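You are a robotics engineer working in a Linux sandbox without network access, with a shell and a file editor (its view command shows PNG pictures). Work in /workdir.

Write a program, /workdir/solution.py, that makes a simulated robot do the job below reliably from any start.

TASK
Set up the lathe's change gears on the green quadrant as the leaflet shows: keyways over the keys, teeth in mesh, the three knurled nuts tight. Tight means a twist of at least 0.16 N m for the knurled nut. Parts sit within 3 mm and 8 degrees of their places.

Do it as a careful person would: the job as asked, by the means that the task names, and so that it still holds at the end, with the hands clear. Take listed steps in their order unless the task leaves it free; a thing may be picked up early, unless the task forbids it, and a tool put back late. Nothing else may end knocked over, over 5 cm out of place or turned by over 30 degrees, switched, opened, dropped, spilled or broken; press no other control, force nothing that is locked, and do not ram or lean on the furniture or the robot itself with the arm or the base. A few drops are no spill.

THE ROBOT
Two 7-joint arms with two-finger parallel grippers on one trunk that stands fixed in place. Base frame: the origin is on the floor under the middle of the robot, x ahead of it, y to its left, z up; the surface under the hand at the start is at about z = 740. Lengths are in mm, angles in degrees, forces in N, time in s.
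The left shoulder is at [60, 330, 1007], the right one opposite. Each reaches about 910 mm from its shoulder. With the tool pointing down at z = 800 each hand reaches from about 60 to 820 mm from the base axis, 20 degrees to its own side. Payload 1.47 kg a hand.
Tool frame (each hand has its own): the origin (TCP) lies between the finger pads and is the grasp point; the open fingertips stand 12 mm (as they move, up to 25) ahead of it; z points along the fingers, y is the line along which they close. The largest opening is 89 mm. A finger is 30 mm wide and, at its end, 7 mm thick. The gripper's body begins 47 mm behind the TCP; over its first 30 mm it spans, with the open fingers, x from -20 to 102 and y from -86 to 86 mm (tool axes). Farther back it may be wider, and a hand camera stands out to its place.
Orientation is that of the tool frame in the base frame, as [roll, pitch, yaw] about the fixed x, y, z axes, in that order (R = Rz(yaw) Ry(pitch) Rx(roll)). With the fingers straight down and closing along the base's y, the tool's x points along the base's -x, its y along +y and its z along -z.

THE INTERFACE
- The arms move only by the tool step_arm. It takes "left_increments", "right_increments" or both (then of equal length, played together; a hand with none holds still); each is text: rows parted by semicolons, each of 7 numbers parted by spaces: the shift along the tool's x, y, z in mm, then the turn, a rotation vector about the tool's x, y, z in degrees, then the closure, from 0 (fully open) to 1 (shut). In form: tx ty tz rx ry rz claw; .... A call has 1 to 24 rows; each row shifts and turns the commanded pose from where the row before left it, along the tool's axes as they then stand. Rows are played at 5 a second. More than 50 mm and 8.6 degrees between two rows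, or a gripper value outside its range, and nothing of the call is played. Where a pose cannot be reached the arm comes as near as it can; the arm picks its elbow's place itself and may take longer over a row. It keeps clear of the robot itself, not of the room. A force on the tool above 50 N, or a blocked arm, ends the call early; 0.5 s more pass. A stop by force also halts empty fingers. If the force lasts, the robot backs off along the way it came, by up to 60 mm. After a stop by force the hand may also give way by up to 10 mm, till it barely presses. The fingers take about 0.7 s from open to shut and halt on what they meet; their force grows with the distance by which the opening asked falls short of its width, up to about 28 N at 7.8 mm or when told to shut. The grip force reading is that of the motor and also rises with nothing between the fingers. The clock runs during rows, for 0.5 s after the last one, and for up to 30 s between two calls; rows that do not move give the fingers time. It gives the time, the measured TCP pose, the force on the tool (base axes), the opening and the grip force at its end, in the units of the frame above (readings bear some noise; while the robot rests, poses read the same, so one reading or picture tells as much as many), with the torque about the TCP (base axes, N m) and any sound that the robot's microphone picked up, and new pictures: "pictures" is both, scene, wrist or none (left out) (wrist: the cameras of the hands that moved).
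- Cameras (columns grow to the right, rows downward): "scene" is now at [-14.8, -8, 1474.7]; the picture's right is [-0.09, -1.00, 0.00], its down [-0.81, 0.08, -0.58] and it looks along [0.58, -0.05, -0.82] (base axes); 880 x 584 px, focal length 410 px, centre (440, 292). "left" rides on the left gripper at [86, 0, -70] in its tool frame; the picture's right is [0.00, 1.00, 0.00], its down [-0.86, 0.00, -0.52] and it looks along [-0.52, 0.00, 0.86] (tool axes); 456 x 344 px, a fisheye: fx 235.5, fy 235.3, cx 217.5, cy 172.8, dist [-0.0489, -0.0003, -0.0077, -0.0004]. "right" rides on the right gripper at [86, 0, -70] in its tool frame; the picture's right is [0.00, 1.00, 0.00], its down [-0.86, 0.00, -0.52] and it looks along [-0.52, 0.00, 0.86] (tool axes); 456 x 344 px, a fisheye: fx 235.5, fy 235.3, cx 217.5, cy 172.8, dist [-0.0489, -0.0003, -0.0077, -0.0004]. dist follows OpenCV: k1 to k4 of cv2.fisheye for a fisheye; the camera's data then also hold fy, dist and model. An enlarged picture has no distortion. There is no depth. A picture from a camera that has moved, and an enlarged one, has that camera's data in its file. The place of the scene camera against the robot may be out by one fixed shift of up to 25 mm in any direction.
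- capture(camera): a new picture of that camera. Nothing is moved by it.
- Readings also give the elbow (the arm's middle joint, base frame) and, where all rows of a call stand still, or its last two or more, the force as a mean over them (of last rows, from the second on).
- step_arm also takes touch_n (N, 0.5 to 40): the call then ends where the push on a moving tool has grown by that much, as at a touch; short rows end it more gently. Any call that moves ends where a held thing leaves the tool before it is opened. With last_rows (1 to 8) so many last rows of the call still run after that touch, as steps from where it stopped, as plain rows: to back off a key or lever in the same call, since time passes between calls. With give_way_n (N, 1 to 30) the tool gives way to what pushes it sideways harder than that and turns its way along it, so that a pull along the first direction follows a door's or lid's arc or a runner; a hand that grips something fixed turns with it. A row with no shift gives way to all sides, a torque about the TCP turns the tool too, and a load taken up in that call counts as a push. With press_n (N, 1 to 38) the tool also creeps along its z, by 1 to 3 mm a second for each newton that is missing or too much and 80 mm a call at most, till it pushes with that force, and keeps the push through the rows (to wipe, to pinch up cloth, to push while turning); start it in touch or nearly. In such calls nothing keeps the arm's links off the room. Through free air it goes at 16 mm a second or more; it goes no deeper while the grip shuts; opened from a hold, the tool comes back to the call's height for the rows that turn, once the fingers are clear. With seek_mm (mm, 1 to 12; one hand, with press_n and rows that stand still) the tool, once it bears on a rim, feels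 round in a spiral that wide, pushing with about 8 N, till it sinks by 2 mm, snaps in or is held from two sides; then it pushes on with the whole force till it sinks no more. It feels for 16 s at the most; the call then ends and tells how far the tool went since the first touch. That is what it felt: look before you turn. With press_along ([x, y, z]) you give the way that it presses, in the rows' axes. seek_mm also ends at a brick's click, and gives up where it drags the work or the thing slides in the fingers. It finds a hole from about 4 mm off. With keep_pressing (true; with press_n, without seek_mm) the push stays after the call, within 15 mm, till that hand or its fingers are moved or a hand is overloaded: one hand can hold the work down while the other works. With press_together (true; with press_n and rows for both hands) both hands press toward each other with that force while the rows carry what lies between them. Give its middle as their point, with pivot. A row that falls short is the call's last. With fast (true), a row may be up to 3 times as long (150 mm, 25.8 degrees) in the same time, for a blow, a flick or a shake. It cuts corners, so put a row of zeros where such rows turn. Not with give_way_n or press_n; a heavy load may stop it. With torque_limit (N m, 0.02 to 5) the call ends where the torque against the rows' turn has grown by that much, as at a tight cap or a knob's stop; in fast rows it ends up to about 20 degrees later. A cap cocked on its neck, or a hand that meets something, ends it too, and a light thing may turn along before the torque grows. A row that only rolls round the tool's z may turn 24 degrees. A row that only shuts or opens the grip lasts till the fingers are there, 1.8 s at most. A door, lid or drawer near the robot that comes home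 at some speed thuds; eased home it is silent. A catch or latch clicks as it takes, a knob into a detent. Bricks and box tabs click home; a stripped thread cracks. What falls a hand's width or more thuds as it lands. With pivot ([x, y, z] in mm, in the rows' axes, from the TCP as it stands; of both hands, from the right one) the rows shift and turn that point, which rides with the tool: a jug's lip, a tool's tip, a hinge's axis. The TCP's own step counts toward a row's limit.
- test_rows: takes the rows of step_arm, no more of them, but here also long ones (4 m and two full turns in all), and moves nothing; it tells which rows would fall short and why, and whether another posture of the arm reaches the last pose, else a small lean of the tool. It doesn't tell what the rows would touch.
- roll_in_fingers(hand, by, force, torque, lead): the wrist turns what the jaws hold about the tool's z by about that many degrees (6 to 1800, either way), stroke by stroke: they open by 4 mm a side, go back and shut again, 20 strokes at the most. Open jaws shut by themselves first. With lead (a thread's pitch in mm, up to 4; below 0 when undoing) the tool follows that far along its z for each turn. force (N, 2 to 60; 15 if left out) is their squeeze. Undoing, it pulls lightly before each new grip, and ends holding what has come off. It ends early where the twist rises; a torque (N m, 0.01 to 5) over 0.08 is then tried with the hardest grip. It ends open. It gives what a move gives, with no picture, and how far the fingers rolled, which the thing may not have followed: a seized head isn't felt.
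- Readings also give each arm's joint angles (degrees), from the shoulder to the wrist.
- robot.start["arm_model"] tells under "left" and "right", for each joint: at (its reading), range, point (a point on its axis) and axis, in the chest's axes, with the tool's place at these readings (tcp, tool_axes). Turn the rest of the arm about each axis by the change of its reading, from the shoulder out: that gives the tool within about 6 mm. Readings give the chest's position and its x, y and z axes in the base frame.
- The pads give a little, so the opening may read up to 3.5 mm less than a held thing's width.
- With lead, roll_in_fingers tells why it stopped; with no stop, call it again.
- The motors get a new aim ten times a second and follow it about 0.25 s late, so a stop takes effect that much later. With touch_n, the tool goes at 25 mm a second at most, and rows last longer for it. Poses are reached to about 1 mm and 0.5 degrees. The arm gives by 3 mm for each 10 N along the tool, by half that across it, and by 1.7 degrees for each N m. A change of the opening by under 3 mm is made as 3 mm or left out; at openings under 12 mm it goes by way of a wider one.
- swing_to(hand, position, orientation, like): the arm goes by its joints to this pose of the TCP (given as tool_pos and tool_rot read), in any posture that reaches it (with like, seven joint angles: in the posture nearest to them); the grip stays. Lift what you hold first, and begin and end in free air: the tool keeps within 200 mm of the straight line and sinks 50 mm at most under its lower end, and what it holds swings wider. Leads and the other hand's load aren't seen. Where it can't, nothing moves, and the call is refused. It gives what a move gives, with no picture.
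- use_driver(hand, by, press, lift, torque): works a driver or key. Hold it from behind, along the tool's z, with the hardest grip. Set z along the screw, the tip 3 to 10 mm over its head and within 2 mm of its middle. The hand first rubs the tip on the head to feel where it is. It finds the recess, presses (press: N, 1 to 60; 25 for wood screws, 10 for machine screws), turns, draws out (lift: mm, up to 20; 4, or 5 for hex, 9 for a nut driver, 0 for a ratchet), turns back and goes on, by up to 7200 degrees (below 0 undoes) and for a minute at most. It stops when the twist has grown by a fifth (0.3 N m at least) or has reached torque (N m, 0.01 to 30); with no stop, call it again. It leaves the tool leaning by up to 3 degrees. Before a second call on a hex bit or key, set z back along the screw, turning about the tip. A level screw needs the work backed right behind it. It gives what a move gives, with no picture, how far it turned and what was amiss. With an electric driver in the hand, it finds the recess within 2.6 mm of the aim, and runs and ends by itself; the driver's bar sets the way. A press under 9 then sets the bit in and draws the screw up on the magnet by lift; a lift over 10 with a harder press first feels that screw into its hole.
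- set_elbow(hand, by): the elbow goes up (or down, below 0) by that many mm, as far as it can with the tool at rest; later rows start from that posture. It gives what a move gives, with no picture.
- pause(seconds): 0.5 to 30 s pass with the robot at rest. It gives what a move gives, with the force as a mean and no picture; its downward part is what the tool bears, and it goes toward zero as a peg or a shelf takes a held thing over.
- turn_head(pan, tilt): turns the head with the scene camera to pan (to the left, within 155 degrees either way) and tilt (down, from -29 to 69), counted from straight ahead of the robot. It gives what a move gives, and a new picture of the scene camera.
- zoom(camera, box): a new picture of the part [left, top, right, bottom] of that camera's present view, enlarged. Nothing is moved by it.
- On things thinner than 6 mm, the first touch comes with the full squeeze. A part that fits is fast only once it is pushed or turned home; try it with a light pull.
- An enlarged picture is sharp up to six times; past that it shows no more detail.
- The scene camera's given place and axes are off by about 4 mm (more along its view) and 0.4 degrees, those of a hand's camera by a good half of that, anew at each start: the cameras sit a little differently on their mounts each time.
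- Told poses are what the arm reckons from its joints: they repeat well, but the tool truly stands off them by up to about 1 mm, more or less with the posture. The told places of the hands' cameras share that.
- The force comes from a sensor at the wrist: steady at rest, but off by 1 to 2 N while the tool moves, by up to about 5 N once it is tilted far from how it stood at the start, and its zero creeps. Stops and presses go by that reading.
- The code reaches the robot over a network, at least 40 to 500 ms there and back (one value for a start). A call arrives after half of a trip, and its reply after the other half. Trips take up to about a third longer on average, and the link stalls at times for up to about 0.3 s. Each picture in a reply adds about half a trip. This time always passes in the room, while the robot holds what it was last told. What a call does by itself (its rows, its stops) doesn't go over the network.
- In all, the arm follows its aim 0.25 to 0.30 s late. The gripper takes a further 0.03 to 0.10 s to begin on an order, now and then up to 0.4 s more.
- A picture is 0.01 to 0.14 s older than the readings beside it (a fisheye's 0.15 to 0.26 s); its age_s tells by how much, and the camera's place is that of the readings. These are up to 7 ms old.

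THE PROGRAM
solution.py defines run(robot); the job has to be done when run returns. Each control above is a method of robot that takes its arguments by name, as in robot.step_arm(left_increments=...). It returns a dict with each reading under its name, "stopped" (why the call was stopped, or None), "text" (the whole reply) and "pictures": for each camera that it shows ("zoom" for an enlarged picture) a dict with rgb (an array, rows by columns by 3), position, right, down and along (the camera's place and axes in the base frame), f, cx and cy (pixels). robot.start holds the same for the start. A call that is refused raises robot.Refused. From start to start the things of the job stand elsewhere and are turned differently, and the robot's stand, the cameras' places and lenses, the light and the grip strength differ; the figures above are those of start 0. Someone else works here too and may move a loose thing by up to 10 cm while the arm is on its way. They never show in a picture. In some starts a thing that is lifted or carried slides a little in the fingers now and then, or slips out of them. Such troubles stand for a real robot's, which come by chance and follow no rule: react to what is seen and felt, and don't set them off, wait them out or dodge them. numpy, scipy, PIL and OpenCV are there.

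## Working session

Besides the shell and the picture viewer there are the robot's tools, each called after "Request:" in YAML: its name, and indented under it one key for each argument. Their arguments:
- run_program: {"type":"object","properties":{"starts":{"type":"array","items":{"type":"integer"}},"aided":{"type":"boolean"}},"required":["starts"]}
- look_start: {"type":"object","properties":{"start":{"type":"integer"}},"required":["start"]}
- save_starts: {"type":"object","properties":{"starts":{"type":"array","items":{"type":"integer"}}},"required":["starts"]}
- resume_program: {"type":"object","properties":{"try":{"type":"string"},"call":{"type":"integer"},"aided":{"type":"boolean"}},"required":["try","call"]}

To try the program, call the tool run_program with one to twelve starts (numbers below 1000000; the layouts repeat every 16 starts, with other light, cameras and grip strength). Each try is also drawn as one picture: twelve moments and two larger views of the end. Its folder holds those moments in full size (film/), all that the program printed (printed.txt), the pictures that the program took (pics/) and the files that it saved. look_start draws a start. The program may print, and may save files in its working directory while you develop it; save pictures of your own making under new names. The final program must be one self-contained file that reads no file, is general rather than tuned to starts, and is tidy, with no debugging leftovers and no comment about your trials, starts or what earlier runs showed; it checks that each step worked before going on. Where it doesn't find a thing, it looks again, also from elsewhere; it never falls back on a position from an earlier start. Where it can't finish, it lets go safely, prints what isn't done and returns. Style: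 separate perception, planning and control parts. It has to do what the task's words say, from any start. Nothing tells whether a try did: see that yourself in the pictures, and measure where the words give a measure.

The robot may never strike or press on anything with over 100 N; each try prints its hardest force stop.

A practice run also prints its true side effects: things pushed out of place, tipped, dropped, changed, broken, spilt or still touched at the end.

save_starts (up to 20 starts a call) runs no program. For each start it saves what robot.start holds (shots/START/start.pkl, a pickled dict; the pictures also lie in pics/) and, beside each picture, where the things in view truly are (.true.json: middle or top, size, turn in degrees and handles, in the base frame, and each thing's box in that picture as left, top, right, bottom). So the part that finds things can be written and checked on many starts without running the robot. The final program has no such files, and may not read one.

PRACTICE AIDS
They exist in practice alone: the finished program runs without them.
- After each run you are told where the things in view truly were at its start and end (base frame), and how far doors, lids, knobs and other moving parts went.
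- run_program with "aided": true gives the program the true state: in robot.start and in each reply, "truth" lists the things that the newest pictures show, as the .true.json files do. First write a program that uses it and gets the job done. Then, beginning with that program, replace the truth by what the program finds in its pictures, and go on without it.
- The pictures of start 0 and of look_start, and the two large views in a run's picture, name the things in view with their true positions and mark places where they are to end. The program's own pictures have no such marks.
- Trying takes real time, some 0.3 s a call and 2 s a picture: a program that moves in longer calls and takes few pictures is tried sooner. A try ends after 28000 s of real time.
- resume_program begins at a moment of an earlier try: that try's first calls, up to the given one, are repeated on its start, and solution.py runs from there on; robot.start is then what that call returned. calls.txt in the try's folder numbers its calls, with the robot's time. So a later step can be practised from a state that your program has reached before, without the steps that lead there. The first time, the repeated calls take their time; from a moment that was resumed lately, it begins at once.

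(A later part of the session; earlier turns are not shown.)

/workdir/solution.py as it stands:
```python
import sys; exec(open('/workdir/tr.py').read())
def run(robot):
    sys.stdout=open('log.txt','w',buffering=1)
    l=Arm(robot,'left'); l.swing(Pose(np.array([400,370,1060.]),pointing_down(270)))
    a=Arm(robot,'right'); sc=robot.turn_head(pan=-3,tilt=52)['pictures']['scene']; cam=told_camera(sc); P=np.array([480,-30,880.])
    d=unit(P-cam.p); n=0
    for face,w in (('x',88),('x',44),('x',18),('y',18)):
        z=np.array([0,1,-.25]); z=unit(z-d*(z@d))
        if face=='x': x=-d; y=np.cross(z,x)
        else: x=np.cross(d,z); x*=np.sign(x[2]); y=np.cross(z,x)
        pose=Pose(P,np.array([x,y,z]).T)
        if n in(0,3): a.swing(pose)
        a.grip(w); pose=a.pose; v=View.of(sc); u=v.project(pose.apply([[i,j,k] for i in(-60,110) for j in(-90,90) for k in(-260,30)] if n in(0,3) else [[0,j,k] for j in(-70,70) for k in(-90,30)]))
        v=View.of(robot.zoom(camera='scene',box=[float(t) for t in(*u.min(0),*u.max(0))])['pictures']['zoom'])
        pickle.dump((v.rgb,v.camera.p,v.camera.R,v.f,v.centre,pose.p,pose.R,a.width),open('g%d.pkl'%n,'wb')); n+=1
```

```bash
cd /workdir && cut -c1-250 runs/009_start0/log.txt | sed -n '1,45p' ; echo ...; cut -c1-330 runs/009_start0/log.txt | tail -42; grep -l "roll_in" runs/*/solution.py
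```

```text
cal right 12 [ -1.51   0.16   3.03  -0.17  -0.     0.01 540.4  -19.89  -0.22] max 0.10
cal left 12 [  0.96  -1.42   3.    -0.21   0.03  -0.07 539.94 -20.98  -0.07] max 0.29
01 keyed bush [438.0, 228.0, 752.0]
   seen [-0.37 -1.03 -0.  ] hd -0.3 q 0.79
   down t 73.2 aim [437.63 226.97 772.8 ] p [437.8, 226.8, 772.9] F [-0.3, -0.4, 0.4] M [0.06, -0.04, 0.01] w 31.9 0.1 
   shut t 74.4 aim [437.63 226.97 772.8 ] p [437.8, 226.8, 772.9] F [0.1, -0.6, 0.1] M [0.08, 0.01, 0.0] w 16.1 27.6 
   up t 76.4 aim [437.63 226.97 844.8 ] p [437.5, 227.1, 844.9] F [-0.3, -0.4, 0.1] M [0.06, -0.05, -0.01] w 16.1 28.5 
   held [-0.31 -0.13  0.54] [ 0.08 -0.1  -0.39] q 0.47
   held [-0.19  0.04  0.25] [-0.21  0.21  0.36] q 0.49
   stud [ 0.74 -0.03  0.  ] q 0.59
   above t 86.0 aim [539.73  22.35 845.34] p [539.3, 22.5, 844.9] F [-0.1, 0.0, 0.2] M [0.0, -0.01, 0.0] w 16.1 28.1 
   STOP stopped in row 11 (left hand): the force on the tool changed by as much as was asked; the commanded pose now lies on the row's line, as far along as the tool got
   in t 89.9 aim [539.73  22.35 800.7 ] p [540.6, 23.2, 800.7] F [0.9, 0.5, 1.1] M [0.03, 0.0, 0.0] w 16.1 28.2 stopped in row 11 (left hand): the force on the tool changed by as much as was asked; the commanded pose now lies on the row's line, as fa
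   short by 1.36
   rest t 91.5 aim [539.73  22.35 800.7 ] p [540.6, 23.2, 800.7] F [0.2, 0.2, 0.5] M [0.04, 0.01, 0.0] w 16.1 27.8 
   open t 92.7 aim [539.73  22.35 800.7 ] p [540.6, 23.2, 800.7] F [-0.1, -0.2, 0.6] M [0.03, -0.01, 0.0] w 25.1 0.0 
   truth [539.0, 23.0, 780.0] -90.0 0 [768.0, 792.0]
02 keyed bush [452.0, 145.0, 752.0]
   seen [-0.38 -4.16  0.  ] hd -1.3 q 0.06
   down t 104.8 aim [451.62 140.84 772.8 ] p [451.7, 141.0, 778.3] F [-5.5, 2.8, 14.4] M [0.38, -0.1, 0.11] w 32.5 1.6 
   shut t 106.2 aim [451.62 140.84 772.8 ] p [453.0, 138.6, 778.1] F [-1.4, -1.1, 10.2] M [0.0, -0.09, -0.01] w 0.0 22.3 
   STOP stopped in row 3 (left hand): the held thing left the tool; the commanded pose is now the measured one
   up t 107.3 aim [451.6 140.6 805.7] p [451.6, 140.6, 805.7] F [-0.5, -0.3, 0.3] M [0.05, -0.06, 0.0] w 0.0 20.2 stopped in row 3 (left hand): the held thing left the tool; the commanded pose is now the measured one
   held [-0.28  0.39 -0.14] [0.33 0.31 0.8 ] q 0.39
   held [-0.03 -0.37 -0.01] [-0.21 -0.32 -0.48] q 0.16
   stud [ 0.45 -0.26  0.  ] q 0.67
   above t 110.4 aim [539.5  -21.58 844.66] p [539.5, -22.3, 845.1] F [-0.5, -0.3, 0.2] M [0.04, -0.08, -0.01] w 0.0 19.9 
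   STOP stopped in row 7 (left hand): the force on the tool changed by as much as was asked; the commanded pose now lies on the row's line, as far along as the tool got
   in t 113.4 aim [539.5  -21.58 823.7 ] p [540.0, -22.1, 823.7] F [0.2, 0.5, 1.1] M [-0.01, 0.05, 0.0] w 0.0 20.8 stopped in row 7 (left hand): the force on the tool changed by as much as was asked; the commanded pose now lies on the row's line, as 
   short by 25.04
   rest t 114.8 aim [539.5  -21.58 823.7 ] p [539.9, -22.2, 823.7] F [0.1, -0.1, 0.5] M [0.02, 0.02, 0.0] w 0.0 20.7 
   open t 116.0 aim [539.5  -21.58 823.7 ] p [539.9, -21.1, 823.9] F [-0.3, -0.3, 0.5] M [0.05, -0.05, 0.01] w 24.8 0.0 
03 keyed bush [432.0, -101.0, 752.0]
   seen [ 0.49  0.27 -0.  ] hd 0.3 q 0.76
   down t 134.9 aim [ 432.49 -100.73  772.8 ] p [432.5, -101.2, 772.6] F [0.2, 0.0, 0.0] M [0.0, 0.02, -0.01] w 31.9 0.1 
   shut t 136.1 aim [ 432.49 -100.73  772.8 ] p [432.5, -101.2, 772.8] F [0.2, 0.0, 0.2] M [0.01, 0.03, -0.01] w 16.1 27.5 
   up t 138.1 aim [ 432.49 -100.73  844.8 ] p [432.4, -101.0, 844.5] F [0.4, -0.1, -0.6] M [0.02, 0.04, 0.0] w 16.1 27.7 
   held [-1.01  0.26  1.13] [-0.1  -0.66 -0.06] q 0.72
   held [-0.08 -0.02  0.1 ] [ 0.08  0.05 -0.01] q 0.75
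   stud [ 0.41 -0.07  0.  ] q 0.60
   above t 147.6 aim [539.61 -64.33 845.94] p [538.8, -64.0, 845.5] F [0.2, -0.3, -0.5] M [0.03, 0.04, 0.0] w 16.1 27.8 
   STOP stopped in row 11 (right hand): the force on the tool changed by as much as was asked; the commanded pose now lies on the row's line, as far along as the tool got
   in t 151.6 aim [539.61 -64.33 800.6 ] p [539.9, -64.6, 800.6] F [0.2, -0.3, -0.2] M [0.04, 0.03, 0.0] w 16.1 28.2 stopped in row 11 (right hand): the force on the tool changed by as much as was asked; the commanded pose now lies on the row's line,
   short by 0.66
   rest t 153.0 aim [539.61 -64.33 800.6 ] p [540.0, -64.6, 800.6] F [0.2, -0.4, -0.1] M [0.04, 0.05, 0.0] w 16.1 27.9 
...
{'stopped': None, 'time': 452.3, 'head pan, tilt': [-5.3, 54.6], 'fingers rolled': 920.0, 'strokes': 6, 'pictures': {}}
   rolled t 485.1 aim [540.4  23.5 824. ] p [540.4, 23.5, 824.0] F [0.7, 0.3, -0.1] M [-0.03, 0.09, -0.01] w 37.5 0.1 the twist at the wrist rose to the torque asked for
time: 485.1 | left_tool_pos: [399.9, 370.1, 1059.9] | left_tool_rot: [-180.0, 0.0, -90.0] | left_wrist_force: [0.3, -0.2, -0.2] | left_mean force: [0.21, -0.37, -0.02] | left_moment: [0.03, 0.04, 0.0] | left_grip_width: 88.0 | left_grasp_force: 0.0 | left_joint angles: [-7.1, -26.7, 0.3, 127.1, 0.1, 79.6, -96.8] | left_elbow: [-
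{'stopped': 'the twist at the wrist rose to the torque asked for', 'time': 485.1, 'head pan, tilt': [-5.3, 54.6], 'fingers rolled': 183.0, 'strokes': 4, 'pictures': {}}
   open t 486.6 aim [540.4  23.5 824. ] p [540.4, 23.5, 824.0] F [0.5, 0.1, -0.4] M [-0.01, 0.06, -0.02] w 33.5 0.0 
   truth [540.0, 24.0, 800.0] 149.0 0 [792.0, 807.0]
11 knurled nut [633.0, -98.0, 761.0]
   seen [ 0.22  0.41 -0.  ] hd -0.0 q 0.49
   down t 501.6 aim [633.22 -97.59 785.79] p [632.7, -98.0, 785.5] F [0.6, 0.2, -0.3] M [-0.01, 0.09, -0.01] w 35.3 0.0 
   shut t 502.8 aim [633.22 -97.59 785.79] p [632.9, -97.9, 785.7] F [0.9, 0.1, 0.0] M [0.0, 0.1, -0.02] w 24.5 27.5 
   up t 504.6 aim [633.22 -97.59 843.79] p [633.2, -97.5, 844.1] F [0.6, 0.1, -0.9] M [0.0, 0.09, -0.02] w 24.5 27.4 
   held [0.4  0.16 0.26] [0.4  0.42 0.  ] q 0.53
   held [-0.15 -0.05  0.22] [0.49 0.66 0.  ] q 0.55
   stud [0.86 0.47 0.  ] q 0.47
   above t 507.2 aim [540.8  -20.04 844.06] p [540.8, -20.7, 844.2] F [0.9, -0.1, -0.7] M [0.03, 0.13, -0.01] w 24.5 27.9 
   STOP stopped in row 6 (right hand): the force on the tool changed by as much as was asked; the commanded pose now lies on the row's line, as far along as the tool got
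   in t 510.2 aim [540.8  -20.04 831.1 ] p [540.8, -20.1, 831.1] F [0.4, -0.1, -0.2] M [0.02, 0.05, -0.01] w 24.5 27.5 stopped in row 6 (right hand): the force on the tool changed by as much as was asked; the commanded pose now lies on the row's line, as far along as the tool got
   short by 8.04
   rolled t 573.1 aim [541.1 -20.2 828.2] p [541.1, -20.2, 828.2] F [0.4, 0.3, 0.1] M [0.0, 0.06, -0.02] w 37.5 0.0 
time: 573.1 | left_tool_pos: [399.9, 370.1, 1059.9] | left_tool_rot: [-180.0, 0.0, -90.0] | left_wrist_force: [-0.4, -0.7, -0.2] | left_mean force: [-0.45, -0.5, -0.24] | left_moment: [0.11, -0.07, 0.01] | left_grip_width: 88.0 | left_grasp_force: 0.0 | left_joint angles: [-7.1, -26.7, 0.3, 127.1, 0.1, 79.6, -96.8] | left_elbow:
{'stopped': None, 'time': 573.1, 'head pan, tilt': [-5.3, 54.6], 'fingers rolled': 1210.0, 'strokes': 7, 'pictures': {}}
   rolled t 640.8 aim [540.8 -20.4 828.4] p [540.8, -20.4, 828.4] F [0.3, 0.1, -0.1] M [-0.01, 0.03, -0.01] w 37.2 0.0 the twist at the wrist rose to the torque asked for
time: 640.8 | left_tool_pos: [399.9, 370.1, 1059.9] | left_tool_rot: [-180.0, 0.0, -89.9] | left_wrist_force: [0.3, 0.1, -0.2] | left_mean force: [0.19, -0.07, -0.04] | left_moment: [0.0, 0.03, 0.01] | left_grip_width: 88.0 | left_grasp_force: 0.0 | left_joint angles: [-7.0, -26.7, 0.2, 127.1, 0.1, 79.6, -96.8] | left_elbow: [-2
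{'stopped': 'the twist at the wrist rose to the torque asked for', 'time': 640.8, 'head pan, tilt': [-5.3, 54.6], 'fingers rolled': 819.0, 'strokes': 7, 'pictures': {}}
   open t 641.9 aim [540.8 -20.4 828.4] p [540.8, -20.4, 828.4] F [0.2, 0.0, 0.1] M [0.0, 0.01, -0.01] w 34.4 0.0 
   truth [540.0, -20.0, 800.0] 125.0 0 [792.0, 807.0]
12 knurled nut [554.0, -288.0, 747.0]
   seen [ 0.01  0.18 -0.  ] hd -0.0 q 0.54
   down t 657.6 aim [ 554.01 -287.82  771.79] p [554.2, -285.3, 777.6] F [-4.3, 2.0, 11.1] M [0.3, 0.19, 0.04] w 36.0 1.6 
   shut t 659.1 aim [ 554.01 -287.82  771.79] p [552.3, -286.7, 770.7] F [0.4, -0.6, 0.8] M [0.03, 0.0, -0.02] w 0.0 22.3 stopped in row 1 (right hand): the force on the tool passed its limit at 76 N (the readings are from after the stop); the commanded pose is now the measured one
   up t 661.2 aim [ 554.01 -287.82  843.79] p [552.8, -287.1, 842.5] F [0.1, 0.0, -0.3] M [0.0, 0.01, -0.02] w 0.0 22.6 
   held [-1.06 -0.03 -0.19] [-0.    0.28  0.  ] q 0.19
   held [-1.04 -0.17 -0.12] [-0.   -0.74 -0.  ] q 0.18
   stud [-0.22  0.45 -0.  ] q 0.10
   above t 664.5 aim [539.17 -64.1  843.6 ] p [537.0, -62.0, 843.0] F [0.5, 0.0, -0.2] M [0.01, 0.06, -0.02] w 0.0 22.9 
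   STOP stopped in row 6 (right hand): the force on the tool changed by as much as was asked; the commanded pose now lies on the row's line, as far along as the tool got
   in t 667.5 aim [539.17 -64.1  830.3 ] p [537.8, -63.0, 830.3] F [0.3, 0.0, 0.1] M [0.01, 0.05, -0.02] w 0.0 22.7 stopped in row 6 (right hand): the force on the tool changed by as much as was asked; the commanded pose now lies on the row's line, as far along as the tool got
   short by 7.69
   rolled t 669.8 aim [537.8 -63.  830.3] p [537.8, -63.0, 830.3] F [0.4, -0.1, 0.0] M [0.02, 0.05, -0.01] w 0.0 23.1 the jaws are shut, and hold nothing
time: 669.8 | left_tool_pos: [399.9, 370.2, 1059.9] | left_tool_rot: [-180.0, 0.0, -89.9] | left_wrist_force: [0.1, -0.2, 0.0] | left_mean force: [0.25, -0.11, 0.12] | left_moment: [0.03, 0.01, 0.0] | left_grip_width: 88.0 | left_grasp_force: 0.1 | left_joint angles: [-7.0, -26.7, 0.2, 127.1, 0.1, 79.6, -96.8] | left_elbow: [-24
{'stopped': 'the jaws are shut, and hold nothing', 'time': 669.8, 'head pan, tilt': [-5.3, 54.6], 'stops so far': '1, the hardest at 76 N', 'fingers rolled': 0.0, 'strokes': 0, 'pictures': {}}
   open t 671.2 aim [537.8 -63.  830.3] p [537.9, -62.6, 831.4] F [0.6, 0.5, 1.6] M [0.02, 0.06, -0.01] w 34.1 0.0 
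runs/008_start0/solution.py
runs/009_start0/solution.py
```

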